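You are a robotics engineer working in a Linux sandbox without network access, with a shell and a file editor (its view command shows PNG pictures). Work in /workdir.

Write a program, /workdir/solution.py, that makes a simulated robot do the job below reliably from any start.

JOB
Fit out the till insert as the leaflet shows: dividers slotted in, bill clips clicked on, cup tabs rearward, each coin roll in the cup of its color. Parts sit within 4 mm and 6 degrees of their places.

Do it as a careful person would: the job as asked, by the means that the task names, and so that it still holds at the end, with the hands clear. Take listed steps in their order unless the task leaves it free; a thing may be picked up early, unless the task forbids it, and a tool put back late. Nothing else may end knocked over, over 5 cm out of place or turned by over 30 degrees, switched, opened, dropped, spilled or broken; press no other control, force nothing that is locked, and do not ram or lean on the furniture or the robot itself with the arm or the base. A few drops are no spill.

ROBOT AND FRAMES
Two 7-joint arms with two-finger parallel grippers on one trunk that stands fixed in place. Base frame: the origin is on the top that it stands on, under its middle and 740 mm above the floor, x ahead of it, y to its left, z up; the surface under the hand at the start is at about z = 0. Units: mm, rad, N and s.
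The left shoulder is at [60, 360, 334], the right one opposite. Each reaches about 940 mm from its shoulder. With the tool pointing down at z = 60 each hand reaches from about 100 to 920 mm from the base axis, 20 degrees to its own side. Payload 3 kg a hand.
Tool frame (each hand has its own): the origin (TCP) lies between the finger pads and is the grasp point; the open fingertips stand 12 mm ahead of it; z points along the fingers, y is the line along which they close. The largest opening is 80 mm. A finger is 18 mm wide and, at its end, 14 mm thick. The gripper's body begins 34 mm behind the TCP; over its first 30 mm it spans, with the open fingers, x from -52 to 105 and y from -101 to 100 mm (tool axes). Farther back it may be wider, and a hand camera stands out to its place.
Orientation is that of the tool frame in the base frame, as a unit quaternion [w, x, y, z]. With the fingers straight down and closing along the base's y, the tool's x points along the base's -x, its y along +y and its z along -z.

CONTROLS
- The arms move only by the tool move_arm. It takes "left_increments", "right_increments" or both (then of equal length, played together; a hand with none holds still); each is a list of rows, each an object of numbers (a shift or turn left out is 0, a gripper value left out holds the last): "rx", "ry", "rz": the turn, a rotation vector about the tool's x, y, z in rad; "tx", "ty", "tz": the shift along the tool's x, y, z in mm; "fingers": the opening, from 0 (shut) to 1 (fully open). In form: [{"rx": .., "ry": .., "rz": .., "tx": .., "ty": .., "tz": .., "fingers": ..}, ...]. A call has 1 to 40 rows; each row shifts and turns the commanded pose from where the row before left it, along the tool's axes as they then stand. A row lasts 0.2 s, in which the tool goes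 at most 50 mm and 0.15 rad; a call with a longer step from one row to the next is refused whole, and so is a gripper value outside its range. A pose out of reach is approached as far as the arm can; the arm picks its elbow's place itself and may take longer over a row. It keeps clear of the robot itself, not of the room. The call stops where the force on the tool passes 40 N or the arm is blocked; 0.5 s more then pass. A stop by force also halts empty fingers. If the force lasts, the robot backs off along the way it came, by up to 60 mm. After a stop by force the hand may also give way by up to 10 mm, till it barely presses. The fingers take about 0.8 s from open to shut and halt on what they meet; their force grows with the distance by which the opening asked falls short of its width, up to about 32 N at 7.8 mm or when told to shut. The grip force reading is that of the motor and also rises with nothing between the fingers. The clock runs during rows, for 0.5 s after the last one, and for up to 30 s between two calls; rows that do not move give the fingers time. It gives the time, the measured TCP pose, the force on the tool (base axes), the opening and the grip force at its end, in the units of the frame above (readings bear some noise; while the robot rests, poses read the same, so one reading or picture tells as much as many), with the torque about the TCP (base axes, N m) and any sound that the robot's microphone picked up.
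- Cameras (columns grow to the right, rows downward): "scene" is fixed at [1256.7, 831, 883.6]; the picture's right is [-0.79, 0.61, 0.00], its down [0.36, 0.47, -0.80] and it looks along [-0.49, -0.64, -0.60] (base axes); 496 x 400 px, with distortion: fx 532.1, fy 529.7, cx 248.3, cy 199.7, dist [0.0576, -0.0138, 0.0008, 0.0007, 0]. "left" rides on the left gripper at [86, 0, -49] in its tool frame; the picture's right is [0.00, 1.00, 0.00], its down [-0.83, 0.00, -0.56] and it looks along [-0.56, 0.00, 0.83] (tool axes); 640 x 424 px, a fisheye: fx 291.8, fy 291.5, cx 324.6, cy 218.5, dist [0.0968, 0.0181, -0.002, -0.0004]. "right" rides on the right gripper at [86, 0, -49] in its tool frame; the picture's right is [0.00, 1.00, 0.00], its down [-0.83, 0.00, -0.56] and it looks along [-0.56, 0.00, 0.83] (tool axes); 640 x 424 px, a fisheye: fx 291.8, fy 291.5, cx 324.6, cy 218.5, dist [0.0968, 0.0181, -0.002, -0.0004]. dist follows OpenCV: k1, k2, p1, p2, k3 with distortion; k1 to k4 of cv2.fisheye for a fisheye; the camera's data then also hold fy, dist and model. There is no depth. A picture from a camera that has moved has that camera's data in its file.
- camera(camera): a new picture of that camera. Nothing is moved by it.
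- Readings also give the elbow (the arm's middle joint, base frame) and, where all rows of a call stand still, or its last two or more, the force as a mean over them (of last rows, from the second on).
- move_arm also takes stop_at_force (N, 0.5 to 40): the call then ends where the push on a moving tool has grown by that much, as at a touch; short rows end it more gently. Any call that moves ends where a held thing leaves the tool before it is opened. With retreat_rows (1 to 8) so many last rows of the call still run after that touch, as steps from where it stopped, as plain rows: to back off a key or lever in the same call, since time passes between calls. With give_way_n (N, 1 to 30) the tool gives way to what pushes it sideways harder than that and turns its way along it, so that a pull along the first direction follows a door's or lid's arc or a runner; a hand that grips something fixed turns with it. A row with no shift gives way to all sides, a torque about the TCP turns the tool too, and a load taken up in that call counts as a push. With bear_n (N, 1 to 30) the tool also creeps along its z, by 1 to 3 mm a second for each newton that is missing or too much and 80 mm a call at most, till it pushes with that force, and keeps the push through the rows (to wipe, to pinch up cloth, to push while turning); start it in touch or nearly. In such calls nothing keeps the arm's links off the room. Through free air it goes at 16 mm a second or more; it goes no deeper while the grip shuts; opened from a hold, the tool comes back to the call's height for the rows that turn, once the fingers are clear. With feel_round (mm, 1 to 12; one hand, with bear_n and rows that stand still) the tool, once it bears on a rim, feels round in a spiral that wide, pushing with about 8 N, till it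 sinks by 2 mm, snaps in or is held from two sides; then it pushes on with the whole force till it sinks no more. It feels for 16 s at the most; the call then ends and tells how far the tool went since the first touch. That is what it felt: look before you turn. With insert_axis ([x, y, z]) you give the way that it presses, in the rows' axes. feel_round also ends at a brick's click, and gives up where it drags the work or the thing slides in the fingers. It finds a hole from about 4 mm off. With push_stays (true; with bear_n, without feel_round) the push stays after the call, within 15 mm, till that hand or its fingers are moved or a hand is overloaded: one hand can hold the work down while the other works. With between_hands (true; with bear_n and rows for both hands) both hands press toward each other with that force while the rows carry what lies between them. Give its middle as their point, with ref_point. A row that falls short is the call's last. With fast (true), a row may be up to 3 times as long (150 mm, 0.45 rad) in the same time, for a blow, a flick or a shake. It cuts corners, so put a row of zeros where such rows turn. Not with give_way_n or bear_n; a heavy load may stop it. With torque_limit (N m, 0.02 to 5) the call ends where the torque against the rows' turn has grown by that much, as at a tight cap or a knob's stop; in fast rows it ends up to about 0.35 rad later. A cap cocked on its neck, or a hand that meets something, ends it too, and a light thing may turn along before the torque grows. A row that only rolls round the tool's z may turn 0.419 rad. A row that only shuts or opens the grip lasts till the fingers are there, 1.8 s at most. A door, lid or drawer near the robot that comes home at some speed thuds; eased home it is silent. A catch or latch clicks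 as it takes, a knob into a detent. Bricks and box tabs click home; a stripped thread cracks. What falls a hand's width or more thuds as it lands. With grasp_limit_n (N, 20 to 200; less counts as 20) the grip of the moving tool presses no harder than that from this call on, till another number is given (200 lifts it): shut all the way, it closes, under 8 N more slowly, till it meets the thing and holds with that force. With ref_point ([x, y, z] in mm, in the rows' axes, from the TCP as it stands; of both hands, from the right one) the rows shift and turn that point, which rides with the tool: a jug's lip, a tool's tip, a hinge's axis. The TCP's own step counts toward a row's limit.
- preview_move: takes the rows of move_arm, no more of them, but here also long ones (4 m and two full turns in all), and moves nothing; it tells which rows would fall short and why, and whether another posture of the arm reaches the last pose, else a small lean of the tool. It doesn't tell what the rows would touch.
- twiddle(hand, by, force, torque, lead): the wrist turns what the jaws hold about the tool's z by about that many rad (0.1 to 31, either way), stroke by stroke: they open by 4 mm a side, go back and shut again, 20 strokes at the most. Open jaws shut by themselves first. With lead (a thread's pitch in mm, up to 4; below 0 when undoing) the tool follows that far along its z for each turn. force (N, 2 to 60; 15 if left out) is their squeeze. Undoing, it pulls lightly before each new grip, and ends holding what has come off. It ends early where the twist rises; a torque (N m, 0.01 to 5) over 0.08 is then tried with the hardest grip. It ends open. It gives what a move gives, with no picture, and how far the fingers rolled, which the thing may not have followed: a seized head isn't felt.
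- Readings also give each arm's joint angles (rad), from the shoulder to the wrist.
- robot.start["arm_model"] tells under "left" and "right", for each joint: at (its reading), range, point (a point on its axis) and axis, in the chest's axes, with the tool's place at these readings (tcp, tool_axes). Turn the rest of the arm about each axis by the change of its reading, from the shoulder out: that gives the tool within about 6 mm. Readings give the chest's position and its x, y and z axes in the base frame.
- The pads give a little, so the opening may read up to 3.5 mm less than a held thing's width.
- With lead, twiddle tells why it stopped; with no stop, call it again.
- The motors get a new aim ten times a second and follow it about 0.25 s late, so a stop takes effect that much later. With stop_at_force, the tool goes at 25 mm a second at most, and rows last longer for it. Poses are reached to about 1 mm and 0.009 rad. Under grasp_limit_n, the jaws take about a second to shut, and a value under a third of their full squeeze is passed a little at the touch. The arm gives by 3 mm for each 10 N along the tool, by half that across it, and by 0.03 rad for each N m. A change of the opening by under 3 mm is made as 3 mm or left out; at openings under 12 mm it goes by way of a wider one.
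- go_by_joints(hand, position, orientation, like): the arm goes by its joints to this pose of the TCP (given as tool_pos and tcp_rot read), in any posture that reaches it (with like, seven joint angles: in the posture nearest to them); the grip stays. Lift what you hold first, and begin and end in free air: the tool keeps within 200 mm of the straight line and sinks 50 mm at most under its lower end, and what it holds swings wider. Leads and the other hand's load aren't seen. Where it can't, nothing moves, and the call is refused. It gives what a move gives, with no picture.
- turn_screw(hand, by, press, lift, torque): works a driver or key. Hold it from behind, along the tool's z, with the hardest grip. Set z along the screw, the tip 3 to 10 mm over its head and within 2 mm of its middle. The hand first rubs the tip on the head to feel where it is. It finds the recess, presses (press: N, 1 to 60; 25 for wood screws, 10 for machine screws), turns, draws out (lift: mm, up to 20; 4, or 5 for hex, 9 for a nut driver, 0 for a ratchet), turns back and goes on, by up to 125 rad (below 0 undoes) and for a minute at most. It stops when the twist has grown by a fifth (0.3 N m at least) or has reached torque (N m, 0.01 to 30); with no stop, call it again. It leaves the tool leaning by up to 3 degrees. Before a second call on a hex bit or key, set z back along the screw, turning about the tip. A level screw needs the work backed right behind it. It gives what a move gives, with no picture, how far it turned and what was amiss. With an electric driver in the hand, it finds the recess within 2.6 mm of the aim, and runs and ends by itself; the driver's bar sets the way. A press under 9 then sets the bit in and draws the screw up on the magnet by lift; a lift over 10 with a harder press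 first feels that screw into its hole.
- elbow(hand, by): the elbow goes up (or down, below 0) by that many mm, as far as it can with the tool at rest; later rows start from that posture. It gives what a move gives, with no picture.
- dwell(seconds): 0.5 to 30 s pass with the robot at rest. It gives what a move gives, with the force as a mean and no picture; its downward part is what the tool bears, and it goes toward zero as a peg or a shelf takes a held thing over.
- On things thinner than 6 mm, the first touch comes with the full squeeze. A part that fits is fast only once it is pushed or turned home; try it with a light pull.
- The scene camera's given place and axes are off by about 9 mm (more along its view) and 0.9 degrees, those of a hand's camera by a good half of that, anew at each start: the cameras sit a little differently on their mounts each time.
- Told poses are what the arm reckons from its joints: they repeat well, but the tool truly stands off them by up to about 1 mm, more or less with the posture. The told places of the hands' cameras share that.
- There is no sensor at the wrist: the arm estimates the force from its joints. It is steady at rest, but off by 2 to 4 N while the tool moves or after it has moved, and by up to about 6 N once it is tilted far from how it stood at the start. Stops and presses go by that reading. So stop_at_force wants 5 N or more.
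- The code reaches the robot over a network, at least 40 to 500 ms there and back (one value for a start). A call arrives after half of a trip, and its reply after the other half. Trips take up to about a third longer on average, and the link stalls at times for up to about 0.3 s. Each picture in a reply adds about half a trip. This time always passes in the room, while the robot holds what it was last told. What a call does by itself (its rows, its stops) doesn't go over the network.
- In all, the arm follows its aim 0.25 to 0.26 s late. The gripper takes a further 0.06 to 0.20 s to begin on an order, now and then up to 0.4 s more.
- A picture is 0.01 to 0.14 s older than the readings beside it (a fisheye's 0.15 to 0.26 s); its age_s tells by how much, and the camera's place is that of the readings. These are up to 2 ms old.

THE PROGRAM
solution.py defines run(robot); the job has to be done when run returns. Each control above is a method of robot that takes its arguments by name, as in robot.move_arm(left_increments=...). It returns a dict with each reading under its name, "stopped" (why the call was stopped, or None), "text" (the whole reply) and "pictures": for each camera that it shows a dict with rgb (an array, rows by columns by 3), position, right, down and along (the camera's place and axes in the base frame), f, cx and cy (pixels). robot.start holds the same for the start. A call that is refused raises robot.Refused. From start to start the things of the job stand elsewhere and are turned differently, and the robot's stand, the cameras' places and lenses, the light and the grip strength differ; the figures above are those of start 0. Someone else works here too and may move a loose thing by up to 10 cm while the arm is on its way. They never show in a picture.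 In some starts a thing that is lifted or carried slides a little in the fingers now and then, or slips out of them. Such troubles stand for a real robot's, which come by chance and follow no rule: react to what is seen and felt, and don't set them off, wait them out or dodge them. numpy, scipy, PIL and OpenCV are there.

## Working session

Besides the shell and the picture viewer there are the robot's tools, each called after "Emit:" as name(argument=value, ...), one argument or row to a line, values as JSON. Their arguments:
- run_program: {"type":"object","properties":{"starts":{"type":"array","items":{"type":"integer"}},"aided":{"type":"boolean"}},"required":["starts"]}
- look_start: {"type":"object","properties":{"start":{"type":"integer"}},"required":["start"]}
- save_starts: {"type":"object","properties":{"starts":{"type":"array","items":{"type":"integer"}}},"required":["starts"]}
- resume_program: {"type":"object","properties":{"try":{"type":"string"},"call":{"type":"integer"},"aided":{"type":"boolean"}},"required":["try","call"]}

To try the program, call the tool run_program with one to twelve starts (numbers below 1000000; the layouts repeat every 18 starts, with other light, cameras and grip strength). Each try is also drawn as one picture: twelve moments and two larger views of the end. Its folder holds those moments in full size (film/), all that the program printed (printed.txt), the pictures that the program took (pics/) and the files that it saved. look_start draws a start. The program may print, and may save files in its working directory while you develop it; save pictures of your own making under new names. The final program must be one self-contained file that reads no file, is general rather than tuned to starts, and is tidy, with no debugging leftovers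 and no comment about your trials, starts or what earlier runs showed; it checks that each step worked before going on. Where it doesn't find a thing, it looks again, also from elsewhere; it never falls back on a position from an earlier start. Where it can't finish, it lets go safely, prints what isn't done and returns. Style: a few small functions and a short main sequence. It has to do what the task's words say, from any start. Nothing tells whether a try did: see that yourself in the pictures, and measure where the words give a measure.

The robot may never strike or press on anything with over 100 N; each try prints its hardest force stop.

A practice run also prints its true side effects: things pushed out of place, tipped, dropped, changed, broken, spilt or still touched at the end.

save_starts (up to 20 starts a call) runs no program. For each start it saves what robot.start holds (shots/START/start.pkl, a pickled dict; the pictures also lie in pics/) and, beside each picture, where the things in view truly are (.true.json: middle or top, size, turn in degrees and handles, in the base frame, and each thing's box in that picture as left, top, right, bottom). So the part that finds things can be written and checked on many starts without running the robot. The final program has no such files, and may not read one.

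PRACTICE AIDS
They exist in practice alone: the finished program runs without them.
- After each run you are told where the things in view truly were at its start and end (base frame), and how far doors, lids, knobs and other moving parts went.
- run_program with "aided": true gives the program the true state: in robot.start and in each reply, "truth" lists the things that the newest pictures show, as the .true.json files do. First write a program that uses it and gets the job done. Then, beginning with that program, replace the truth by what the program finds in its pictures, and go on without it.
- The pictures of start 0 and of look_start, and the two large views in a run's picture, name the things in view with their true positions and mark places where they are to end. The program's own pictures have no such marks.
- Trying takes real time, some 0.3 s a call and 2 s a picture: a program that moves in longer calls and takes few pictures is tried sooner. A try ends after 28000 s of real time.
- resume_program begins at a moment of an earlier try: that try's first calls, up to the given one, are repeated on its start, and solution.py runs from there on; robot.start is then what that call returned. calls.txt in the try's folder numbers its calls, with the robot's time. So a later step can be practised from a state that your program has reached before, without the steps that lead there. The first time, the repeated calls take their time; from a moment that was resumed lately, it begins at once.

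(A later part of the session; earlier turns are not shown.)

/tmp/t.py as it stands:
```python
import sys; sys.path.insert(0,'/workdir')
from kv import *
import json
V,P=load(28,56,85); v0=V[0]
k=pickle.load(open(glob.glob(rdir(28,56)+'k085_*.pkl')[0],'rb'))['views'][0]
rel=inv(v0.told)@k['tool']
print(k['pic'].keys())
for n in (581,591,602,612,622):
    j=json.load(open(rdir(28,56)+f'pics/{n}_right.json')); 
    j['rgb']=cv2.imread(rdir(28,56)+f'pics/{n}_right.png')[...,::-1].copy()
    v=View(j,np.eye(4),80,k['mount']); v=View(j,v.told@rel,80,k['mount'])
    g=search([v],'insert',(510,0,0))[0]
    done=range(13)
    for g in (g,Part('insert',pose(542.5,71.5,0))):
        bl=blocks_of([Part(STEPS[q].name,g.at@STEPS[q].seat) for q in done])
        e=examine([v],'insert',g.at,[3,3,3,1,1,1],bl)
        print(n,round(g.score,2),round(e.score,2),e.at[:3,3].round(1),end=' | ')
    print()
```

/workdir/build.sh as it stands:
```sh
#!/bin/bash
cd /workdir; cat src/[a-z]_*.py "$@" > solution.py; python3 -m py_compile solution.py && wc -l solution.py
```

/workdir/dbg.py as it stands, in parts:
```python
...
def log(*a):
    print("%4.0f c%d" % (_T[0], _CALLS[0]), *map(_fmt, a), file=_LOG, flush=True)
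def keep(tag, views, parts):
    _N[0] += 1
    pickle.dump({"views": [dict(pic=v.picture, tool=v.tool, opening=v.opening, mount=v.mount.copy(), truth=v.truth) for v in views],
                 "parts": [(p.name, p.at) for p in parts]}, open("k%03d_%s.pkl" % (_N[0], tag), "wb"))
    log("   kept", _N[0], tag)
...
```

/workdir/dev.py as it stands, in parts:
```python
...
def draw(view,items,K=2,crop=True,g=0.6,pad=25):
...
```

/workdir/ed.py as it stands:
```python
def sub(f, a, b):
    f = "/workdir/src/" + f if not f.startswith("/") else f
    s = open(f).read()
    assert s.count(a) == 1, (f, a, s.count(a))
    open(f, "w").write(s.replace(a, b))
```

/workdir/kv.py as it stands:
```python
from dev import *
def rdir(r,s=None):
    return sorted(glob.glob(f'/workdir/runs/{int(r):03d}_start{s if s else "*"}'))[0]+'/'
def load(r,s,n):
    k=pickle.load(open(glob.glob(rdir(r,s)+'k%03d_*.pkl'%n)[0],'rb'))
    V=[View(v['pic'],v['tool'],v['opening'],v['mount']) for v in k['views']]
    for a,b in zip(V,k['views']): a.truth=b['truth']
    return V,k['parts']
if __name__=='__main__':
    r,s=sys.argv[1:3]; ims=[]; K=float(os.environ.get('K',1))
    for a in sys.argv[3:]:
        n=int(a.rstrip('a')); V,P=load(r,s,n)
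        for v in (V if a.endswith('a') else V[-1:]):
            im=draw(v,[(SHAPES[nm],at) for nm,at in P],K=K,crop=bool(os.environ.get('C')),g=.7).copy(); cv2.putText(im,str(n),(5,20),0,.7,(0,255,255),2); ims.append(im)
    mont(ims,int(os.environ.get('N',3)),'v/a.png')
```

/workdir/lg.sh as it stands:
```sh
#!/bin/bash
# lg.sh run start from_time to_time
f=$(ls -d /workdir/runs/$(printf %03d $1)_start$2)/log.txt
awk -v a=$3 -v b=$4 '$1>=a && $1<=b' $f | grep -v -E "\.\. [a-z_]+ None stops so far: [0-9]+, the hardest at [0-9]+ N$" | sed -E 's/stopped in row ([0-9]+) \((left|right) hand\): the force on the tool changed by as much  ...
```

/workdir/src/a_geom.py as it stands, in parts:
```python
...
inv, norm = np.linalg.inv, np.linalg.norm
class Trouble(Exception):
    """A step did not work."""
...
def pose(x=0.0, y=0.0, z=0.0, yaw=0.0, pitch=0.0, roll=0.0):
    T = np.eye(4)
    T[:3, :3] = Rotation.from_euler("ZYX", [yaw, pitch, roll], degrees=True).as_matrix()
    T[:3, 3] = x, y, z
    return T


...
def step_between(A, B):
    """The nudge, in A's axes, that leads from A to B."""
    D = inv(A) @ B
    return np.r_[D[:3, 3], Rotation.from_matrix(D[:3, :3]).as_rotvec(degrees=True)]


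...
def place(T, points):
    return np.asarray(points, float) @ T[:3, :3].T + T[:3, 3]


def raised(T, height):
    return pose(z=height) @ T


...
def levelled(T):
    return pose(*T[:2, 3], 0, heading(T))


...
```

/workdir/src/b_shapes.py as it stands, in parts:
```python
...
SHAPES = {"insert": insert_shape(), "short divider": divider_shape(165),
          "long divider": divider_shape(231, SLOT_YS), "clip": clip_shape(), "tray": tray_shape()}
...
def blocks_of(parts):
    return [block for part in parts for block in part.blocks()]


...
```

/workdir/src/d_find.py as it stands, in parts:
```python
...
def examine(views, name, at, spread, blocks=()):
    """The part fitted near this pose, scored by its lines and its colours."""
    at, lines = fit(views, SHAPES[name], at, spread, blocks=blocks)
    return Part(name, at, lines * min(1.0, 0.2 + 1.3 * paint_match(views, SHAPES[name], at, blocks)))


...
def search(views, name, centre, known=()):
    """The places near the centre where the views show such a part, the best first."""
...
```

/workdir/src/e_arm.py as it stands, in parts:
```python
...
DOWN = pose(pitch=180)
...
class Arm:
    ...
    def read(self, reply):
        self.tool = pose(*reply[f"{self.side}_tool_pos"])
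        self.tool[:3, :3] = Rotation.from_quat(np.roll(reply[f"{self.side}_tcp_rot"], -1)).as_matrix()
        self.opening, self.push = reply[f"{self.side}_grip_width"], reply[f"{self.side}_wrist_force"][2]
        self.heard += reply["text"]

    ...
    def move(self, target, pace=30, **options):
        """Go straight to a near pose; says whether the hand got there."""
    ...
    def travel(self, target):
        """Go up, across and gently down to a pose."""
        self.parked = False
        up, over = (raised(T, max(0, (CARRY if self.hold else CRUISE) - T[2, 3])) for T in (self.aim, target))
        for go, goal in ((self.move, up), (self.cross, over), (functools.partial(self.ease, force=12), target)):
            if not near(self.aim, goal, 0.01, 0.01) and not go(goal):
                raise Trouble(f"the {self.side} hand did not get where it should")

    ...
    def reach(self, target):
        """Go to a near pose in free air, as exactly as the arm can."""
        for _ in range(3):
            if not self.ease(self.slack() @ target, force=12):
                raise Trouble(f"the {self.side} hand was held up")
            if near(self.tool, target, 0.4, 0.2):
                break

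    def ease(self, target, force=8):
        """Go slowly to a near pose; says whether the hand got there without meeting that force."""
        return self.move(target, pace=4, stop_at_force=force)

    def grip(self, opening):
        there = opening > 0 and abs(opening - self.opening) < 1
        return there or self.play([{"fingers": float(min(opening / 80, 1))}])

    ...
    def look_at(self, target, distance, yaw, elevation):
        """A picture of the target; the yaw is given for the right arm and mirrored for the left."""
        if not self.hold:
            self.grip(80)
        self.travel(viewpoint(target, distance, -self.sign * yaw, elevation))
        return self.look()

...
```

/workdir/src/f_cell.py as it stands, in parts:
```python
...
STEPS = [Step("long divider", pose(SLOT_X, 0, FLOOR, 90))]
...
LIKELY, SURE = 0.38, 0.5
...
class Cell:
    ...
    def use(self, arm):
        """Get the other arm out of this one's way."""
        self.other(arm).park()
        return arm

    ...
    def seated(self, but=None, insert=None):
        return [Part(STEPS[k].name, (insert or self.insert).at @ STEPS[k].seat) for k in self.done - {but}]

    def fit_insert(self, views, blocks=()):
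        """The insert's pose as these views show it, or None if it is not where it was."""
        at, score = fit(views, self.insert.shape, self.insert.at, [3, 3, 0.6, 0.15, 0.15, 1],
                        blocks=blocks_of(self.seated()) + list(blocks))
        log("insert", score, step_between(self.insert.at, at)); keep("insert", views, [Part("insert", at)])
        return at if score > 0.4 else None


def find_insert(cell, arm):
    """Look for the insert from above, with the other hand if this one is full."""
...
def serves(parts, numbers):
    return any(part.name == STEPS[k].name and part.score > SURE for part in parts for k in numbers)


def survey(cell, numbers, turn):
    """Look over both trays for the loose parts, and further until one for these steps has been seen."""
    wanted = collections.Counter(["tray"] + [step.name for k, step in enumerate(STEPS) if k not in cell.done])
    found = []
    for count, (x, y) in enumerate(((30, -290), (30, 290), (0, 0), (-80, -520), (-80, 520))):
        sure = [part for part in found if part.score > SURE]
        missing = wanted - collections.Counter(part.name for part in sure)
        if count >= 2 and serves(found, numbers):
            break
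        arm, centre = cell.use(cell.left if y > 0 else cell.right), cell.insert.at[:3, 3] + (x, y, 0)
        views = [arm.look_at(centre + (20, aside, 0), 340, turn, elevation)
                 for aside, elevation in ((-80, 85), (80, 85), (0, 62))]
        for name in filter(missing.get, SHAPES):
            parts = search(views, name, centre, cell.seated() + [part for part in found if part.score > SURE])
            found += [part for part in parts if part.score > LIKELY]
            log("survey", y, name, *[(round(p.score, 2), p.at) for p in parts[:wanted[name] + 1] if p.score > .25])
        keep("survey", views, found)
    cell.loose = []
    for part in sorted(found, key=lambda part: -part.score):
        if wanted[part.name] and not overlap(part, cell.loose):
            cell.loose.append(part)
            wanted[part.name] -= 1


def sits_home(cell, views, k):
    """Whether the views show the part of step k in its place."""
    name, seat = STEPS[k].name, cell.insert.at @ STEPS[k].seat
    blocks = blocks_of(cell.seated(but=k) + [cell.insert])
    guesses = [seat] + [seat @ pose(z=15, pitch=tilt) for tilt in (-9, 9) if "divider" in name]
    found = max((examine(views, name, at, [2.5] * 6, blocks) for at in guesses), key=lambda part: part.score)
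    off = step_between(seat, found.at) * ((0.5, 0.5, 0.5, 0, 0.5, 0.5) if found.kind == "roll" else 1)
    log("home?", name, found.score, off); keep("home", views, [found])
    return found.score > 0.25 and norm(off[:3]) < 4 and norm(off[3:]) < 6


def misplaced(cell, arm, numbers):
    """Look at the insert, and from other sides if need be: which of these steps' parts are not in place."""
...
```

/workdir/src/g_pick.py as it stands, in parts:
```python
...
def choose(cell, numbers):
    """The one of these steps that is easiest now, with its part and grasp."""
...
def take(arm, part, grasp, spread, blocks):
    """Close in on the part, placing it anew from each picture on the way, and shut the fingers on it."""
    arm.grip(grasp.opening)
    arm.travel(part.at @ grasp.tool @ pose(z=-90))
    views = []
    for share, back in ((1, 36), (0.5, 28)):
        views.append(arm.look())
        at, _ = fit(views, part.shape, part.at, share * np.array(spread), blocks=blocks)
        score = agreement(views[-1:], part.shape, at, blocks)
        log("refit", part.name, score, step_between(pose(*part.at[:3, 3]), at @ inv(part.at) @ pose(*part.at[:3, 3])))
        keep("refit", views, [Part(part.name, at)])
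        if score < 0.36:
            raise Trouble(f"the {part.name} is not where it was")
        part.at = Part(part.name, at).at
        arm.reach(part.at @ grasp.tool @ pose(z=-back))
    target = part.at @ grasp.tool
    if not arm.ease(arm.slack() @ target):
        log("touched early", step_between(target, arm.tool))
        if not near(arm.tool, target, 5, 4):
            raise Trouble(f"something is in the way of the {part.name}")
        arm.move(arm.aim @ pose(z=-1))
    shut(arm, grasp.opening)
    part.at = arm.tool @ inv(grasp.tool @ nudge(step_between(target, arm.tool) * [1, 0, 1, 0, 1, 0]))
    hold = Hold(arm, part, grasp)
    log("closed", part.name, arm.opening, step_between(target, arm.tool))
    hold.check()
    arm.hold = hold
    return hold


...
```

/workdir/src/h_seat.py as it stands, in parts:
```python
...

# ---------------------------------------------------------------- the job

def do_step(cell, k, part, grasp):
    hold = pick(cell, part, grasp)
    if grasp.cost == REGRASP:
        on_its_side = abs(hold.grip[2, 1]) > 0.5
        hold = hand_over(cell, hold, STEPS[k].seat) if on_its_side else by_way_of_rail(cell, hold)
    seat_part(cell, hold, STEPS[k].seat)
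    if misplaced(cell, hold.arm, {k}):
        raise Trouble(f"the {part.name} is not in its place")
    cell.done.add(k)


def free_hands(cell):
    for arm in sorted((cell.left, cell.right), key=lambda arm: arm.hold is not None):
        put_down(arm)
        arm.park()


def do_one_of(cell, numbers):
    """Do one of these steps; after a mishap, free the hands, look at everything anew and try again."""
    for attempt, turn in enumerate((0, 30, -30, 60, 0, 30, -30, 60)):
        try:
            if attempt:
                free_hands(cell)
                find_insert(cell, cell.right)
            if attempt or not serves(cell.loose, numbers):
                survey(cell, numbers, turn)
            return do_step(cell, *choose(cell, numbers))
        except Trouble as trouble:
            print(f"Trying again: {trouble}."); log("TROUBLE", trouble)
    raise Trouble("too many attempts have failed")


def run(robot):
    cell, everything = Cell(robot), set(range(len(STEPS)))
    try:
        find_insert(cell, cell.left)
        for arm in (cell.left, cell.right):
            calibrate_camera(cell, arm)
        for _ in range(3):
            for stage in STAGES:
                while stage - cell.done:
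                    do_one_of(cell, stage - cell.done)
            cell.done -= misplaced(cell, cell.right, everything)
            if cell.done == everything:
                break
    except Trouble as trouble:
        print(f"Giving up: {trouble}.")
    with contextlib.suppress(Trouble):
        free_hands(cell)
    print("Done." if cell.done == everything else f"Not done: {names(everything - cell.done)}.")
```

```bash
cd /workdir && grep -n "truth till insert\|calibrated" runs/028_start56/log.txt; cat runs/028_start56/pics/622_right.json | head -c 600; cat >> /tmp/t.py <<'EOF'
print(g.at, search([v],'insert',(510,0,0))[0].at)
cv2.imwrite('v/a.png',np.hstack([draw(v,[(SHAPES['insert'],a)],K=1.5,crop=True) [:450,:450] for a in (e.at,pose(529.2,70.1,-3.3))]))
EOF
python3 /tmp/t.py | tail -8
```

```text
1:   7 c4       truth till insert [543.0, 69.0, 22.0] 90.00 0
20:  31 c19 calibrated left [7.4 7.7 7.5 7.0 7.4] [-1.2 -4.8 -8.2 0.2 0.7 -0.5] <542.1 69.1 0.1 | 0.6 0.0 -0.0>
21:  57 c35 calibrated right [7.6 7.4 8.0 7.9 7.4] [3.3 5.8 -10.1 -0.1 0.2 -0.3] <542.7 69.5 -0.2 | 0.7 -0.0 0.0>
{"position": [474.8, -0.1, 399.1], "right": [-0.0005, 1.0, 0.0013], "down": [0.9961, 0.0003, 0.0881], "along": [0.0881, 0.0013, -0.9961], "f": 291.8, "cx": 324.6, "cy": 218.5, "fy": 291.5, "dist": [0.0968, 0.0181, -0.002, -0.0004], "model": "fisheye", "age_s": 0.218}622 0.37 0.58 [529.2  70.1  -3.3] | 622 0.0 0.35 [543.1  70.1  -1.3] | 
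[[  1.    0.    0.  542.5]
 [  0.    1.    0.   71.5]
 [  0.    0.    1.    0. ]
 [  0.    0.    0.    1. ]] [[  1.    -0.01   0.01 529.25]
 [  0.01   1.    -0.02  70.  ]
 [ -0.01   0.02   1.    -3.09]
 [  0.     0.     0.     1.  ]]Traceback (most recent call last):
  File "/tmp/t.py", line 20, in <module>
    cv2.imwrite('v/a.png',np.hstack([draw(v,[(SHAPES['insert'],a)],K=1.5,crop=True) [:450,:450] for a in (e.at,pose(529.2,70.1,-3.3))]))
                          ~~~~~~~~~^^^^^^^^^^^^^^^^^^^^^^^^^^^^^^^^^^^^^^^^^^^^^^^^^^^^^^^^^^^^^^^^^^^^^^^^^^^^^^^^^^^^^^^^^^^^^^^^^^^^
    return _nx.concatenate(arrs, 1, dtype=dtype, casting=casting)
           ~~~~~~~~~~~~~~~^^^^^^^^^^^^^^^^^^^^^^^^^^^^^^^^^^^^^^^
ValueError: all the input array dimensions except for the concatenation axis must match exactly, but along dimension 0, the array at index 0 has size 366 and the array at index 1 has size 369
```

```bash
cd /workdir && sed -i "s/^rel=inv.*/rel=inv(v0.told)@k['tool']; k['mount']=nudge(np.array([3.3,5.8,-10.1,-.1,.2,-.3]))/; /^cv2.imwrite/d; /^print(g.at/d" /tmp/t.py && python3 /tmp/t.py | tail -5
```

```text
581 0.44 0.56 [542.1  73.9  -3.6] | 581 0.0 0.6 [542.4  70.9  -0.4] | 
591 0.39 0.58 [542.3  71.   -1. ] | 591 0.0 0.59 [542.3  71.   -0.8] | 
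602 0.4 0.59 [542.1  71.2  -0.9] | 602 0.0 0.59 [542.2  71.2  -0.7] | 
612 0.38 0.56 [542.   74.2  -3.7] | 612 0.0 0.58 [542.3  71.2  -0.6] | 
622 0.39 0.59 [542.   70.9  -0.7] | 622 0.0 0.59 [542.1  70.9  -0.5] | 
```

```bash
cd /workdir && cat > /tmp/t2.py <<'EOF'
import glob,re,numpy as np
C={"blue":"nickel","green":"dime","orange":"quarter","grey":"dollar"}
rows=[]
for f in sorted(glob.glob('/workdir/runs/02[358]_start*/log.txt')):
    T={}
    for l in open(f):
        m=re.search(r'truth (.*?) \[(.*?)\] (\S+)',l)
        if m: T[m[1]]=(np.array(eval(m[2])),float(m[3]))
        m=re.search(r'home\? (\w+) roll (\S+) \[(.*?)\]',l)
        if m:
            off=np.array(m[3].split(),float); r=T[C[m[1]]+' roll'][0]; i,yaw=T['till insert']; a=np.radians(yaw-90)
            d=(r-i)[:2]@[np.cos(a),np.sin(a)]-95; cup=(T[C[m[1]]+' cup'][0]-i)[:2]@[np.cos(a),np.sin(a)]-95
            rows.append((2*off[0]-.6,d,cup,float(m[2])))
R=np.array(rows); e=R[:,0]-R[:,1]
print(len(R),'meas-true mean %.2f sd %.2f max %.1f'%(e.mean(),e.std(),abs(e).max()),'true mean %.2f sd %.2f min %.1f max %.1f'%(R[:,1].mean(),R[:,1].std(),R[:,1].min(),R[:,1].max()),'meas mean %.2f sd %.2f'%(R[:,0].mean(),R[:,0].std()), 'cup %.2f %.2f'%(R[:,2].mean(),R[:,2].std()))
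print(np.sort(abs(R[:,0]+.6))[-12:].round(1))
EOF
python3 /tmp/t2.py
```

```text
165 meas-true mean -0.69 sd 0.86 max 2.6 true mean -0.13 sd 1.20 min -2.5 max 4.0 meas mean -0.81 sd 0.75 cup -0.17 0.85
[1.4 1.4 1.4 1.4 1.4 1.4 1.6 1.6 1.6 1.8 2.  2.2]
```

```bash
cd /workdir && cat > /tmp/e.py <<'EOF'
import sys; sys.path.insert(0,'/workdir')
from ed import sub
s=open('/workdir/src/f_cell.py').read()
i=s.index('def sits_home')
s=s[:i]+'''def offset_at_home(cell, views, k):
    """How far off its place the views show the part of step k; None unless it is in its place."""
    name, seat = STEPS[k].name, cell.insert.at @ STEPS[k].seat
    kind, blocks = name.split()[-1], blocks_of(cell.seated(but=k) + [cell.insert])
    also = {"divider": [pose(z=15, pitch=-9), pose(z=15, pitch=9)], "roll": [pose(-4), pose(4)]}.get(kind, [])
    found = max((examine(views, name, seat @ move, [2.5] * 6, blocks) for move in [pose()] + also),
                key=lambda part: part.score)
    off = step_between(seat, found.at)
    error = off * ((0.5, 0.5, 0.5, 0, 0.5, 0.5) if kind == "roll" else 1)
    log("home?", name, found.score, off); keep("home", views, [found])
    shown = found.score > (0.47 if kind == "cup" else 0.25)
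    return off if shown and norm(error[:3]) < 4 and norm(error[3:]) < 6 else None


def inspect(cell, arm, numbers):
    """Look at the insert, from other sides too if need be; gives the offsets of those steps' parts that are in place."""
    placed = {}
    for sides in (((260, 0, 82), (260, 100, 52)), ((230, 60, 80), (260, -30, 58), (260, 160, 60))):
        views = [cell.use(arm).look_at(place(cell.insert.at, (20, 0, 20)), *how) for how in sides]
        at = cell.fit_insert(views)
        if at is None:
            find_insert(cell, arm)
            continue
        cell.insert.at = levelled(at)
        offsets = {k: offset_at_home(cell, views, k) for k in numbers - set(placed)}
        placed.update({k: off for k, off in offsets.items() if off is not None})
        if set(placed) == numbers:
            break
    return placed


'''
open('/workdir/src/f_cell.py','w').write(s)

sub("f_cell.py", '''            found += [part for part in parts if part.score > LIKELY]
''', '''            found += [part for part in parts if part.score > LIKELY and not by_the_leaflet(cell, part)]
''')
sub("f_cell.py", '''def survey(cell''', '''def by_the_leaflet(cell, part):
    """Whether the part would be behind the insert, where the leaflet stands with its drawings of parts."""
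    x, y, _ = part.at[:3, 3] - cell.insert.at[:3, 3]
    return x < -200 and abs(y) < 330


def survey(cell''')
sub("g_pick.py", '''    for share, back in ((1, 36), (0.5, 28)):
''', '''    for share, back, enough in ((1, 36, 0.36), (0.5, 28, 0.22)):
''')
sub("g_pick.py", "        if score < 0.36:", "        if score < enough:")

sub("h_seat.py", '''# ---------------------------------------------------------------- the job
''', '''def push_roll(cell, arm, k, shift):
    """Draw a roll along its cup with the fingertips resting on it."""
    seat = cell.insert.at @ STEPS[k].seat
    top = seat @ pose(5, 0, SHAPES[STEPS[k].name].radius + 12) @ DOWN
    arm.grip(10)
    arm.travel(raised(top, 30))
    arm.reach(raised(top, 4))
    if not arm.ease(raised(arm.aim, -10), force=5):
        arm.move(pose(*seat[:3, 0] * shift) @ arm.aim, pace=0.7, bear_n=6)
    arm.move(raised(arm.aim, 60))


def confirm(cell, arm, k):
    """Count step k as done if its part is seen in place. A roll near one end of its cup is drawn to the middle."""
    for tries_left in (2, 1, 0):
        off = inspect(cell, arm, {k}).get(k)
        if off is None:
            return False
        if not (tries_left and "roll" in STEPS[k].name and abs(off[0]) > 2.4):
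            cell.done.add(k)
            return True
        push_roll(cell, arm, k, -off[0])


# ---------------------------------------------------------------- the job
''')
sub("h_seat.py", '''    if misplaced(cell, hold.arm, {k}):
        raise Trouble(f"the {part.name} is not in its place")
    cell.done.add(k)
''', '''    if not confirm(cell, hold.arm, k):
        raise Trouble(f"the {part.name} is not in its place")
''')
sub("h_seat.py", '''    for attempt, turn in enumerate((0, 30, -30, 60, 0, 30, -30, 60)):
        try:
            if attempt:
                free_hands(cell)
                find_insert(cell, cell.right)
            if attempt or not serves(cell.loose, numbers):
                survey(cell, numbers, turn)
            return do_step(cell, *choose(cell, numbers))
''', '''    k = None
    for attempt, turn in enumerate((0, 30, -30, 60, 0, 30, -30, 60)):
        try:
            if attempt:
                free_hands(cell)
                find_insert(cell, cell.right)
            if k is not None and STEPS[k].name != "clip" and confirm(cell, cell.right, k):
                return
            if attempt or not serves(cell.loose, numbers):
                survey(cell, numbers, turn)
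            k, part, grasp = choose(cell, numbers)
            return do_step(cell, k, part, grasp)
''')
sub("h_seat.py", "            cell.done -= misplaced(cell, cell.right, everything)", "            cell.done = set(inspect(cell, cell.right, everything))")
EOF
python3 /tmp/e.py && ./build.sh dbg.py
```

```text
1301 solution.py
```

```bash
cd /workdir && cat t_abs.py
```

```text
from dev import *
from multiprocessing import Pool
def log(*a): L.append(a)
def keep(*a): pass
L=[]; import dev; dev.log=log; dev.keep=keep
class C(Cell):
    def __init__(s): pass
def job(d):
    fs=sorted(glob.glob(d+'/k*.pkl')); c=C(); c.done=set(); out=[]; I=None
    for f in fs:
        tag=f[:-4].split('_')[-1]
        if tag not in('home','insert'): continue
        k=pickle.load(open(f,'rb')); n,at=k['parts'][0]
        if tag=='insert': I=at; continue
        j=min((j for j,s in enumerate(STEPS) if s.name==n),key=lambda j:norm((I@STEPS[j].seat)[:3,3]-at[:3,3]))
        if j in c.done: continue
        c.done.add(j); c.insert=Part('insert',levelled(I)); V=[View(v['pic'],v['tool'],v['opening'],v['mount']) for v in k['views']]
        stage=next((s-c.done for s in STAGES if s-c.done),set())
        for m in sorted(stage)[:2]:
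            ok=sits_home(c,V,m); out.append((STEPS[m].name.split()[-1],L[-1][2],ok))
    return out
if __name__=='__main__':
    cv2.setNumThreads(1); R=collections.defaultdict(list)
    D=[d for r in sys.argv[1:] for d in sorted(glob.glob('/workdir/runs/%03d_start*'%int(r)))]
    with Pool(2) as P:
        for o in P.imap(job,D):
            for k,s,ok in o: R[k].append((round(float(s),2),bool(ok)))
    for k,v in R.items(): print(k,len(v),'passed',sum(o for _,o in v),sorted(v)[-7:])
```

Emit:
run_program(
  starts=[49,56,58,59,60,61,62,63],
  aided=true,
)

```text
start 49: the program ran to its end; ended at 1106 s after 681 calls; force stops 0; side effects: none; picture: runs/030_start49/film.png
truly, at the start (base frame, mm): till insert middle [524.0, -50.0, 22.0], turned 90.0 degrees; long divider middle [411.0, 228.0, 22.0], turned 91.0 degrees; short divider middle [571.0, 120.0, 22.0], turned -179.0 degrees; short divider middle [570.0, 160.0, 22.0], turned -179.0 degrees; nickel cup middle [610.0, -333.0, 31.0], turned -17.0 degrees; nickel roll middle [521.0, -216.0, 15.0], turned -88.0 degrees; dime cup middle [595.0, -425.0, 31.0], turned 89.0 degrees; dime roll middle [486.0, 330.0, 13.0], turned 91.0 degrees; quarter cup middle [465.0, -425.0, 31.0], turned 92.0 degrees; quarter roll middle [487.0, 270.0, 16.0], turned 91.0 degrees; dollar cup middle [465.0, -337.0, 31.0], turned 95.0 degrees; dollar roll middle [699.0, -249.0, 14.0], turned 178.0 degrees; bill clip middle [649.0, 207.0, 14.0], turned -102.0 degrees; bill clip middle [603.0, 276.0, 27.0], turned 91.0 degrees; bill clip middle [601.0, 334.0, 27.0], turned 91.0 degrees; divider tray middle [528.0, 231.0, 17.0], turned 91.0 degrees
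truly, at the end (base frame, mm): till insert middle [524.0, -47.0, 22.0], turned 90.0 degrees; long divider middle [566.0, -48.0, 22.0], turned 90.0 degrees; short divider middle [484.0, -8.0, 22.0], turned 180.0 degrees; short divider middle [483.0, -86.0, 22.0], turned 0.0 degrees; nickel cup middle [619.0, -134.0, 31.0], turned 90.0 degrees; nickel roll middle [619.0, -134.0, 19.0], turned -90.0 degrees; dime cup middle [617.0, -75.0, 31.0], turned 90.0 degrees; dime roll middle [618.0, -77.0, 18.0], turned 90.0 degrees; quarter cup middle [619.0, -17.0, 31.0], turned 90.0 degrees; quarter roll middle [619.0, -17.0, 21.0], turned 90.0 degrees; dollar cup middle [619.0, 40.0, 31.0], turned 89.0 degrees; dollar roll middle [618.0, 40.0, 22.0], turned 89.0 degrees; bill clip middle [438.0, 31.0, 29.0], turned 90.0 degrees; bill clip middle [437.0, -123.0, 29.0], turned 90.0 degrees; bill clip middle [438.0, -46.0, 29.0], turned 91.0 degrees; coin cup tray middle [530.0, -342.0, 6.0], turned 90.0 degrees
Trying again: the right hand did not get where it should.
Done.
VERDICT divider x3 1.1mm 0deg; cup x4 2.2mm 1deg; roll x4 1.5mm 1deg; clip x3 1.7mm 1deg;

start 56: the program ran to its end; ended at 1095 s after 616 calls; force stops 0; side effects: none; picture: runs/030_start56/film.png
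truly, at the start (base frame, mm): till insert middle [543.0, 69.0, 22.0], turned 90.0 degrees; long divider middle [447.0, 350.0, 22.0], turned 90.0 degrees; short divider middle [605.0, 239.0, 22.0], turned -180.0 degrees; short divider middle [605.0, 279.0, 22.0], turned -180.0 degrees; nickel cup middle [578.0, -213.0, 31.0], turned 104.0 degrees; nickel roll middle [470.0, -148.0, 15.0], turned 90.0 degrees; dime cup middle [582.0, -311.0, 31.0], turned 66.0 degrees; dime roll middle [524.0, 451.0, 13.0], turned 90.0 degrees; quarter cup middle [465.0, -325.0, 31.0], turned 92.0 degrees; quarter roll middle [521.0, 342.0, 16.0], turned 130.0 degrees; dollar cup middle [465.0, -237.0, 31.0], turned 95.0 degrees; dollar roll middle [600.0, -148.0, 18.0], turned 90.0 degrees; bill clip middle [640.0, 337.0, 27.0], turned 90.0 degrees; bill clip middle [640.0, 395.0, 27.0], turned 90.0 degrees; bill clip middle [639.0, 453.0, 27.0], turned 90.0 degrees; divider tray middle [564.0, 351.0, 17.0], turned 90.0 degrees
truly, at the end (base frame, mm): till insert middle [544.0, 72.0, 22.0], turned 90.0 degrees; long divider middle [586.0, 71.0, 22.0], turned 90.0 degrees; short divider middle [503.0, 33.0, 22.0], turned 180.0 degrees; short divider middle [505.0, 110.0, 22.0], turned -180.0 degrees; nickel cup middle [639.0, -15.0, 31.0], turned 90.0 degrees; nickel roll middle [639.0, -15.0, 19.0], turned -90.0 degrees; dime cup middle [639.0, 43.0, 31.0], turned 90.0 degrees; dime roll middle [639.0, 42.0, 18.0], turned 90.0 degrees; quarter cup middle [639.0, 100.0, 31.0], turned 90.0 degrees; quarter roll middle [638.0, 101.0, 20.0], turned 90.0 degrees; dollar cup middle [640.0, 160.0, 31.0], turned 90.0 degrees; dollar roll middle [638.0, 159.0, 22.0], turned 90.0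 degrees; bill clip middle [458.0, -5.0, 29.0], turned 90.0 degrees; bill clip middle [458.0, 73.0, 29.0], turned 91.0 degrees; bill clip middle [458.0, 150.0, 29.0], turned 91.0 degrees; divider tray middle [564.0, 351.0, 17.0], turned 90.0 degrees
Trying again: the right hand did not get where it should.
Done.
VERDICT divider x3 2.1mm 0deg; cup x4 1.4mm 0deg; roll x4 1.2mm 0deg; clip x3 1.0mm 1deg;

start 58: the program ran to its end; ended at 937 s after 600 calls; force stops 0; side effects: none; picture: runs/030_start58/film.png
truly, at the start (base frame, mm): till insert middle [504.0, 50.0, 22.0], turned 91.0 degrees; long divider middle [413.0, 340.0, 22.0], turned 90.0 degrees; short divider middle [570.0, 228.0, 22.0], turned 180.0 degrees; short divider middle [570.0, 268.0, 22.0], turned 180.0 degrees; nickel cup middle [609.0, -239.0, 31.0], turned 82.0 degrees; nickel roll middle [489.0, -143.0, 15.0], turned 86.0 degrees; dime cup middle [603.0, -327.0, 31.0], turned 85.0 degrees; dime roll middle [490.0, 440.0, 13.0], turned 90.0 degrees; quarter cup middle [473.0, -319.0, 31.0], turned 88.0 degrees; quarter roll middle [482.0, 353.0, 16.0], turned -169.0 degrees; dollar cup middle [479.0, -231.0, 31.0], turned 91.0 degrees; dollar roll middle [619.0, -151.0, 18.0], turned 86.0 degrees; bill clip middle [606.0, 325.0, 27.0], turned 90.0 degrees; bill clip middle [606.0, 383.0, 27.0], turned 90.0 degrees; bill clip middle [639.0, 544.0, 10.0], turned 17.0 degrees; divider tray middle [530.0, 340.0, 17.0], turned 90.0 degrees
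truly, at the end (base frame, mm): till insert middle [503.0, 49.0, 22.0], turned 91.0 degrees; long divider middle [545.0, 49.0, 22.0], turned 91.0 degrees; short divider middle [463.0, 87.0, 22.0], turned -179.0 degrees; short divider middle [463.0, 9.0, 22.0], turned -179.0 degrees; nickel cup middle [598.0, -36.0, 31.0], turned 91.0 degrees; nickel roll middle [599.0, -37.0, 19.0], turned 91.0 degrees; dime cup middle [598.0, 21.0, 31.0], turned 91.0 degrees; dime roll middle [598.0, 21.0, 17.0], turned 92.0 degrees; quarter cup middle [597.0, 80.0, 31.0], turned 91.0 degrees; quarter roll middle [596.0, 80.0, 21.0], turned -89.0 degrees; dollar cup middle [596.0, 137.0, 31.0], turned 90.0 degrees; dollar roll middle [596.0, 138.0, 22.0], turned 91.0 degrees; bill clip middle [418.0, -29.0, 29.0], turned 91.0 degrees; bill clip middle [417.0, 48.0, 29.0], turned 91.0 degrees; bill clip middle [415.0, 125.0, 29.0], turned 91.0 degrees; divider tray middle [530.0, 340.0, 17.0], turned 90.0 degrees
Done.
VERDICT divider x3 1.7mm 0deg; cup x4 1.5mm 1deg; roll x4 1.5mm 1deg; clip x3 0.9mm 0deg;

start 59: the program ran to its end; ended at 1338 s after 770 calls; force stops 0; side effects: none; picture: runs/030_start59/film.png
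truly, at the start (base frame, mm): till insert middle [507.0, 47.0, 22.0], turned 92.0 degrees; long divider middle [430.0, 338.0, 22.0], turned 91.0 degrees; short divider middle [589.0, 228.0, 22.0], turned -179.0 degrees; short divider middle [589.0, 268.0, 22.0], turned -179.0 degrees; nickel cup middle [595.0, -237.0, 31.0], turned 86.0 degrees; nickel roll middle [470.0, -148.0, 15.0], turned 90.0 degrees; dime cup middle [595.0, -325.0, 31.0], turned 89.0 degrees; dime roll middle [509.0, 323.0, 13.0], turned -113.0 degrees; quarter cup middle [465.0, -325.0, 31.0], turned 92.0 degrees; quarter roll middle [507.0, 379.0, 16.0], turned 91.0 degrees; dollar cup middle [465.0, -237.0, 31.0], turned 95.0 degrees; dollar roll middle [600.0, -148.0, 18.0], turned 90.0 degrees; bill clip middle [623.0, 325.0, 27.0], turned 91.0 degrees; bill clip middle [623.0, 383.0, 27.0], turned 91.0 degrees; bill clip middle [562.0, 476.0, 19.0], turned -14.0 degrees; divider tray middle [548.0, 339.0, 17.0], turned 91.0 degrees
truly, at the end (base frame, mm): till insert middle [507.0, 55.0, 22.0], turned 93.0 degrees; long divider middle [550.0, 57.0, 22.0], turned 93.0 degrees; short divider middle [469.0, 14.0, 22.0], turned -177.0 degrees; short divider middle [466.0, 92.0, 22.0], turned -177.0 degrees; nickel cup middle [605.0, -28.0, 31.0], turned 93.0 degrees; nickel roll middle [606.0, -29.0, 19.0], turned 93.0 degrees; dime cup middle [603.0, 29.0, 31.0], turned 92.0 degrees; dime roll middle [603.0, 28.0, 18.0], turned -87.0 degrees; quarter cup middle [600.0, 88.0, 31.0], turned 93.0 degrees; quarter roll middle [601.0, 87.0, 21.0], turned 93.0 degrees; dollar cup middle [598.0, 146.0, 31.0], turned 93.0 degrees; dollar roll middle [599.0, 145.0, 22.0], turned 93.0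 degrees; bill clip middle [421.0, 50.0, 29.0], turned 92.0 degrees; bill clip middle [425.0, -27.0, 29.0], turned 92.0 degrees; bill clip middle [418.0, 129.0, 29.0], turned 93.0 degrees; divider tray middle [548.0, 339.0, 17.0], turned 91.0 degrees
Trying again: the long divider has slipped in the hand.
Trying again: the clip is not where it was.
Done.
VERDICT divider x3 2.0mm 0deg; cup x4 2.0mm 1deg; roll x4 3.1mm 0deg; clip x3 1.6mm 1deg;

start 60: the program ran to its end; ended at 1079 s after 647 calls; force stops 0; side effects: none; picture: runs/030_start60/film.png
truly, at the start (base frame, mm): till insert middle [470.0, 14.0, 22.0], turned 93.0 degrees; long divider middle [359.0, 298.0, 22.0], turned 90.0 degrees; short divider middle [518.0, 187.0, 22.0], turned -180.0 degrees; short divider middle [518.0, 227.0, 22.0], turned -180.0 degrees; nickel cup middle [578.0, -282.0, 31.0], turned -68.0 degrees; nickel roll middle [447.0, -199.0, 15.0], turned 88.0 degrees; dime cup middle [567.0, -380.0, 31.0], turned 87.0 degrees; dime roll middle [436.0, 399.0, 13.0], turned 90.0 degrees; quarter cup middle [437.0, -376.0, 31.0], turned 90.0 degrees; quarter roll middle [437.0, 339.0, 16.0], turned 90.0 degrees; dollar cup middle [448.0, -274.0, 31.0], turned -14.0 degrees; dollar roll middle [564.0, -199.0, 18.0], turned -83.0 degrees; bill clip middle [447.0, 284.0, 14.0], turned -156.0 degrees; bill clip middle [560.0, 292.0, 14.0], turned 104.0 degrees; bill clip middle [630.0, 410.0, 18.0], turned -171.0 degrees; divider tray middle [477.0, 299.0, 17.0], turned 90.0 degrees
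truly, at the end (base frame, mm): till insert middle [470.0, 14.0, 22.0], turned 93.0 degrees; long divider middle [512.0, 16.0, 22.0], turned 93.0 degrees; short divider middle [428.0, 50.0, 22.0], turned -177.0 degrees; short divider middle [431.0, -27.0, 22.0], turned 3.0 degrees; nickel cup middle [569.0, -68.0, 31.0], turned 93.0 degrees; nickel roll middle [569.0, -68.0, 19.0], turned 93.0 degrees; dime cup middle [566.0, -10.0, 31.0], turned 93.0 degrees; dime roll middle [566.0, -10.0, 17.0], turned 93.0 degrees; quarter cup middle [563.0, 48.0, 31.0], turned 93.0 degrees; quarter roll middle [563.0, 48.0, 20.0], turned 94.0 degrees; dollar cup middle [560.0, 107.0, 31.0], turned 93.0 degrees; dollar roll middle [560.0, 107.0, 22.0], turned -87.0 degrees; bill clip middle [380.0, 87.0, 29.0], turned 93.0 degrees; bill clip middle [384.0, 9.0, 29.0], turned 93.0 degrees; bill clip middle [389.0, -68.0, 29.0], turned 93.0 degrees; divider tray middle [476.0, 300.0, 17.0], turned 90.0 degrees
Done.
VERDICT divider x3 1.1mm 0deg; cup x4 1.2mm 0deg; roll x4 1.3mm 1deg; clip x3 0.9mm 0deg;

start 61: the program ran to its end; ended at 1402 s after 709 calls; force stops 0; side effects: none; picture: runs/030_start61/film.png
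truly, at the start (base frame, mm): till insert middle [510.0, -43.0, 22.0], turned 90.0 degrees; long divider middle [412.0, 255.0, 22.0], turned 87.0 degrees; short divider middle [564.0, 136.0, 22.0], turned 177.0 degrees; short divider middle [566.0, 176.0, 22.0], turned 177.0 degrees; nickel cup middle [620.0, -327.0, 31.0], turned 93.0 degrees; nickel roll middle [470.0, -248.0, 15.0], turned 90.0 degrees; dime cup middle [595.0, -425.0, 31.0], turned 89.0 degrees; dime roll middle [485.0, 230.0, 13.0], turned -12.0 degrees; quarter cup middle [465.0, -425.0, 31.0], turned 92.0 degrees; quarter roll middle [491.0, 292.0, 16.0], turned 87.0 degrees; dollar cup middle [465.0, -337.0, 31.0], turned 95.0 degrees; dollar roll middle [600.0, -248.0, 18.0], turned 90.0 degrees; bill clip middle [604.0, 231.0, 27.0], turned 87.0 degrees; bill clip middle [650.0, 303.0, 14.0], turned 47.0 degrees; bill clip middle [560.0, 408.0, 16.0], turned -132.0 degrees; divider tray middle [529.0, 250.0, 17.0], turned 87.0 degrees
truly, at the end (base frame, mm): till insert middle [510.0, -43.0, 22.0], turned 90.0 degrees; long divider middle [551.0, -44.0, 22.0], turned 90.0 degrees; short divider middle [469.0, -83.0, 22.0], turned 0.0 degrees; short divider middle [469.0, -5.0, 22.0], turned 180.0 degrees; nickel cup middle [604.0, -131.0, 31.0], turned 90.0 degrees; nickel roll middle [605.0, -130.0, 19.0], turned 90.0 degrees; dime cup middle [604.0, -72.0, 31.0], turned 90.0 degrees; dime roll middle [604.0, -72.0, 18.0], turned 90.0 degrees; quarter cup middle [604.0, -15.0, 31.0], turned 90.0 degrees; quarter roll middle [605.0, -14.0, 20.0], turned 90.0 degrees; dollar cup middle [605.0, 44.0, 31.0], turned 90.0 degrees; dollar roll middle [605.0, 44.0, 22.0], turned 90.0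 degrees; bill clip middle [424.0, -121.0, 29.0], turned 90.0 degrees; bill clip middle [424.0, 34.0, 29.0], turned 89.0 degrees; bill clip middle [424.0, -43.0, 29.0], turned 90.0 degrees; coin cup tray middle [530.0, -340.0, 6.0], turned 90.0 degrees
Trying again: the clip is not in the hand.
Trying again: the clip is not where it was.
Done.
VERDICT divider x3 1.3mm 0deg; cup x4 1.4mm 0deg; roll x4 1.2mm 0deg; clip x3 0.7mm 1deg;

start 62: the program ran to its end; ended at 908 s after 577 calls; force stops 0; side effects: none; picture: runs/030_start62/film.png
truly, at the start (base frame, mm): till insert middle [506.0, 54.0, 22.0], turned 89.0 degrees; long divider middle [429.0, 336.0, 22.0], turned 93.0 degrees; short divider middle [592.0, 232.0, 22.0], turned -177.0 degrees; short divider middle [590.0, 272.0, 22.0], turned -177.0 degrees; nickel cup middle [595.0, -237.0, 31.0], turned 86.0 degrees; nickel roll middle [470.0, -148.0, 15.0], turned 90.0 degrees; dime cup middle [595.0, -325.0, 31.0], turned 89.0 degrees; dime roll middle [501.0, 440.0, 13.0], turned 93.0 degrees; quarter cup middle [465.0, -325.0, 31.0], turned 92.0 degrees; quarter roll middle [504.0, 380.0, 16.0], turned 93.0 degrees; dollar cup middle [466.0, -220.0, 31.0], turned -96.0 degrees; dollar roll middle [569.0, -149.0, 18.0], turned 108.0 degrees; bill clip middle [622.0, 331.0, 27.0], turned 93.0 degrees; bill clip middle [619.0, 389.0, 27.0], turned 93.0 degrees; bill clip middle [617.0, 447.0, 27.0], turned 93.0 degrees; divider tray middle [546.0, 342.0, 17.0], turned 93.0 degrees
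truly, at the end (base frame, mm): till insert middle [506.0, 57.0, 22.0], turned 90.0 degrees; long divider middle [548.0, 56.0, 22.0], turned 90.0 degrees; short divider middle [465.0, 18.0, 22.0], turned 179.0 degrees; short divider middle [467.0, 95.0, 22.0], turned 179.0 degrees; nickel cup middle [600.0, -31.0, 31.0], turned 90.0 degrees; nickel roll middle [599.0, -31.0, 19.0], turned 90.0 degrees; dime cup middle [600.0, 28.0, 31.0], turned 90.0 degrees; dime roll middle [600.0, 26.0, 17.0], turned 90.0 degrees; quarter cup middle [601.0, 86.0, 31.0], turned 90.0 degrees; quarter roll middle [601.0, 85.0, 20.0], turned 90.0 degrees; dollar cup middle [601.0, 143.0, 31.0], turned 90.0 degrees; dollar roll middle [602.0, 143.0, 22.0], turned 90.0 degrees; bill clip middle [419.0, -20.0, 29.0], turned 90.0 degrees; bill clip middle [420.0, 58.0, 29.0], turned 90.0 degrees; bill clip middle [420.0, 134.0, 29.0], turned 89.0 degrees; divider tray middle [546.0, 342.0, 17.0], turned 93.0 degrees
Done.
VERDICT divider x3 2.1mm 1deg; cup x4 1.4mm 0deg; roll x4 2.4mm 0deg; clip x3 1.1mm 1deg;

start 63: the program ran to its end; ended at 1025 s after 620 calls; force stops 0; side effects: none; picture: runs/030_start63/film.png
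truly, at the start (base frame, mm): till insert middle [512.0, 54.0, 22.0], turned 89.0 degrees; long divider middle [412.0, 377.0, 22.0], turned 81.0 degrees; short divider middle [551.0, 242.0, 22.0], turned 171.0 degrees; short divider middle [557.0, 282.0, 22.0], turned 171.0 degrees; nickel cup middle [599.0, -235.0, 31.0], turned 86.0 degrees; nickel roll middle [474.0, -146.0, 15.0], turned 90.0 degrees; dime cup middle [598.0, -323.0, 31.0], turned 89.0 degrees; dime roll middle [504.0, 464.0, 13.0], turned 81.0 degrees; quarter cup middle [468.0, -323.0, 31.0], turned 92.0 degrees; quarter roll middle [495.0, 405.0, 16.0], turned 81.0 degrees; dollar cup middle [471.0, -247.0, 31.0], turned 93.0 degrees; dollar roll middle [604.0, -146.0, 18.0], turned 90.0 degrees; bill clip middle [509.0, 324.0, 14.0], turned 138.0 degrees; bill clip middle [609.0, 390.0, 27.0], turned 81.0 degrees; bill clip middle [679.0, 487.0, 17.0], turned -112.0 degrees; coin cup tray middle [534.0, -238.0, 6.0], turned 90.0 degrees
truly, at the end (base frame, mm): till insert middle [507.0, 54.0, 22.0], turned 88.0 degrees; long divider middle [550.0, 52.0, 22.0], turned 88.0 degrees; short divider middle [466.0, 16.0, 22.0], turned 178.0 degrees; short divider middle [469.0, 94.0, 22.0], turned 178.0 degrees; nickel cup middle [599.0, -35.0, 31.0], turned 88.0 degrees; nickel roll middle [600.0, -36.0, 19.0], turned 89.0 degrees; dime cup middle [600.0, 22.0, 31.0], turned 88.0 degrees; dime roll middle [601.0, 22.0, 18.0], turned 88.0 degrees; quarter cup middle [602.0, 80.0, 31.0], turned 88.0 degrees; quarter roll middle [603.0, 80.0, 20.0], turned 88.0 degrees; dollar cup middle [605.0, 138.0, 31.0], turned 88.0 degrees; dollar roll middle [604.0, 138.0, 22.0], turned 89.0 degrees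; bill clip middle [421.0, 56.0, 29.0], turned 88.0 degrees; bill clip middle [419.0, -20.0, 29.0], turned 89.0 degrees; bill clip middle [424.0, 134.0, 29.0], turned 88.0 degrees; divider tray middle [528.0, 359.0, 17.0], turned 81.0 degrees
Done.
VERDICT divider x3 1.6mm 0deg; cup x4 1.3mm 0deg; roll x4 1.2mm 1deg; clip x3 1.0mm 1deg;
```

```bash
cd /workdir && for s in 49 56 59 61; do echo == $s; grep -n TROUBLE runs/030_start$s/log.txt; done; W=190 ./lg.sh 30 59 125 330
```

```text
== 49
292: 809 c488 TROUBLE the right hand did not get where it should
== 56
46: 154 c60 TROUBLE the right hand did not get where it should
== 59
142: 321 c161 TROUBLE the long divider has slipped in the hand
310: 770 c421 TROUBLE the clip is not where it was
== 61
131: 397 c198 TROUBLE the clip is not in the hand
181: 584 c274 TROUBLE the clip is not where it was

 140 c59 refit long divider 0.70 [0.6 -0.8 0.6 -0.3 -0.1 0.0] #4
 146 c63 refit long divider 0.60 [-0.1 -0.1 -0.1 0.1 -0.2 0.1] #5
 152 c68 closed long divider 3.30 [-0.4 -0.8 -0.4 0.4 -0.1 0.1]
 164 c74 truth long divider [548.0, 48.0, 77.0] 91.00 0
 164 c74 in hand long divider 0.33 [-0.0 -1.5 -0.0 -0.0 -0.0 0.1] w 3.30 #6
 164 c74 insert 0.74 [2.6 0.4 0.2 0.0 0.1 -0.2] #7
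 168 c77 insert 0.63 [-3.0 0.2 0.1 0.0 -0.0 0.2] #8
 168 c77 in hand long divider 0.60 [2.1 0.0 1.3 0.0 1.1 -0.0] w 3.30 #9
 168 c77 in hand long divider 0.34 [0.0 -0.2 -0.0 -0.0 -0.0 0.1] w 3.30 #10
 172 c81 stage (-2 25 11) True [-2.1 -0.6 30.7 -0.1 3.0 0.1]
 174 c82 stage (2.30 25 11) True [-0.7 -0.5 31.4 -0.2 3.2 0.2]
 174 c83 stage (2.30 23 0) True [0.1 -1.7 26.0 -0.3 1.4 0.0]
 176 c84 stage (1 18 0) True [0.6 -1.8 20.8 -0.3 1.4 0.0]
 177 c85 .. move_arm TOUCH r5 TOUCH r5
 177 c85 stage (0.50 -4 0) False [0.0 -1.7 15.4 -0.3 0.9 0.0]
 188 c91 truth till insert [507.0, 49.0, 22.0] 92.00 0
 188 c91 truth long divider [450.0, 448.0, 285.0] 140.00 6 #11
 188 c91 find insert 0.63 <506.4 49.1 0.4 | 1.9 0.3 0.2>
 204 c96 truth long divider [549.0, 47.0, 78.0] 92.00 7
 204 c96 in hand long divider 0.34 [0.0 -0.3 -0.0 0.0 -0.0 0.5] w 3.30 #12
 204 c96 insert 0.74 [2.7 0.6 0.2 0.0 0.1 -0.3] #13
 207 c99 insert 0.63 [-2.5 0.2 -0.0 -0.0 -0.0 0.2] #14
 207 c99 in hand long divider 0.65 [1.9 0.0 1.2 -0.0 -7.0 -0.0] w 3.30 #15
 207 c99 in hand long divider 0.36 [0.0 -0.3 -0.0 0.0 0.0 -0.3] w 3.30 #16
 219 c105 truth long divider [552.0, 46.0, 80.0] 92.00 1
 219 c105 in hand long divider 0.38 [0.0 0.1 0.0 0.0 0.0 -0.2] w 3.30 #17
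 219 c105 insert 0.75 [-0.2 -0.0 0.2 0.0 0.1 0.0] #18
 223 c108 insert 0.67 [-2.6 0.2 0.0 0.0 -0.0 0.1] #19
 223 c108 in hand long divider 0.61 [-0.7 0.0 0.9 0.0 -0.1 -0.0] w 3.30 #20
 223 c108 in hand long divider 0.37 [0.0 -0.1 0.0 0.0 -0.0 -0.0] w 3.30 #21
 228 c112 stage (-2 25 11) True [-1.7 -0.2 30.7 0.0 2.7 0.1]
 229 c113 stage (2.30 25 11) True [0.5 -0.1 31.4 0.0 2.8 0.1]
 230 c114 stage (2.30 23 0) True [1.2 -0.2 26.0 0.1 0.8 0.0]
 231 c115 stage (1 18 0) True [0.6 -1.2 21.0 0.0 0.9 0.1]
 233 c116 .. move_arm TOUCH r5 TOUCH r5
 233 c116 stage (0.50 -4 0) False [0.8 -0.7 12.6 0.3 0.6 0.1]
 244 c122 truth till insert [507.0, 51.0, 22.0] 92.00 0
 244 c122 truth long divider [451.0, 447.0, 286.0] 140.00 14 #22
 244 c122 find insert 0.61 <506.6 50.6 0.3 | 2.2 0.2 0.0>
 260 c127 truth long divider [551.0, 48.0, 82.0] 93.00 8
 260 c127 in hand long divider 0.34 [0.0 -0.2 -0.0 -0.0 -0.0 0.5] w 3.30 #23
 260 c127 insert 0.75 [2.4 0.4 0.2 0.0 0.0 -0.2] #24
 264 c130 insert 0.65 [-2.3 0.3 0.1 0.0 -0.0 0.2] #25
 264 c130 in hand long divider 0.66 [1.0 0.0 0.0 0.0 -8.0 -0.0] w 3.30 #26
 264 c130 in hand long divider 0.33 [-0.0 -0.2 -0.0 0.0 0.0 -0.2] w 3.30 #27
 275 c136 truth long divider [553.0, 48.0, 79.0] 93.00 0
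 275 c136 in hand long divider 0.34 [0.0 -0.0 0.0 0.0 0.0 -0.1] w 3.30 #28
 275 c136 insert 0.77 [-0.0 0.4 0.1 0.0 0.1 0.0] #29
 280 c139 insert 0.68 [-2.1 0.2 0.1 0.0 -0.0 0.1] #30
 280 c139 in hand long divider 0.59 [0.0 0.0 1.0 0.0 0.4 -0.0] w 3.30 #31
 280 c139 in hand long divider 0.36 [-0.0 -0.0 -0.0 0.0 -0.0 -0.0] w 3.30 #32
 284 c143 stage (-2 25 11) True [-1.6 -0.2 29.9 -0.3 2.5 -0.1]
 285 c144 stage (2.30 25 11) True [-0.0 0.1 31.3 -0.3 2.7 -0.1]
 286 c145 stage (2.30 23 0) True [0.1 -0.6 26.6 -0.1 0.4 -0.4]
 287 c146 stage (1 18 0) True [0.2 -0.6 19.6 -0.1 1.1 -0.4]
 289 c147 .. move_arm TOUCH r5 TOUCH r5
 289 c147 stage (0.50 -4 0) False [0.1 -0.8 12.5 -0.1 0.7 -0.4]
 300 c153 truth long divider [452.0, 445.0, 286.0] 140.00 21 #33
 300 c153 find insert 0.63 <506.5 51.6 0.5 | 2.4 0.2 0.1>
 317 c158 in hand long divider 0.36 [-0.0 0.6 0.0 -0.0 -0.0 0.2] w 3.30 #34
 317 c158 insert 0.78 [2.8 0.6 0.3 0.0 0.1 -0.2] #35
 321 c161 truth long divider [550.0, 46.0, 82.0] 93.00 8
 321 c161 insert 0.67 [-2.6 0.2 0.0 0.0 -0.0 0.1] #36
 321 c161 in hand long divider 0.63 [-0.6 -0.0 -0.7 -0.0 -8.2 0.0] w 3.30 #37
 321 c161 TROUBLE the long divider has slipped in the hand
```

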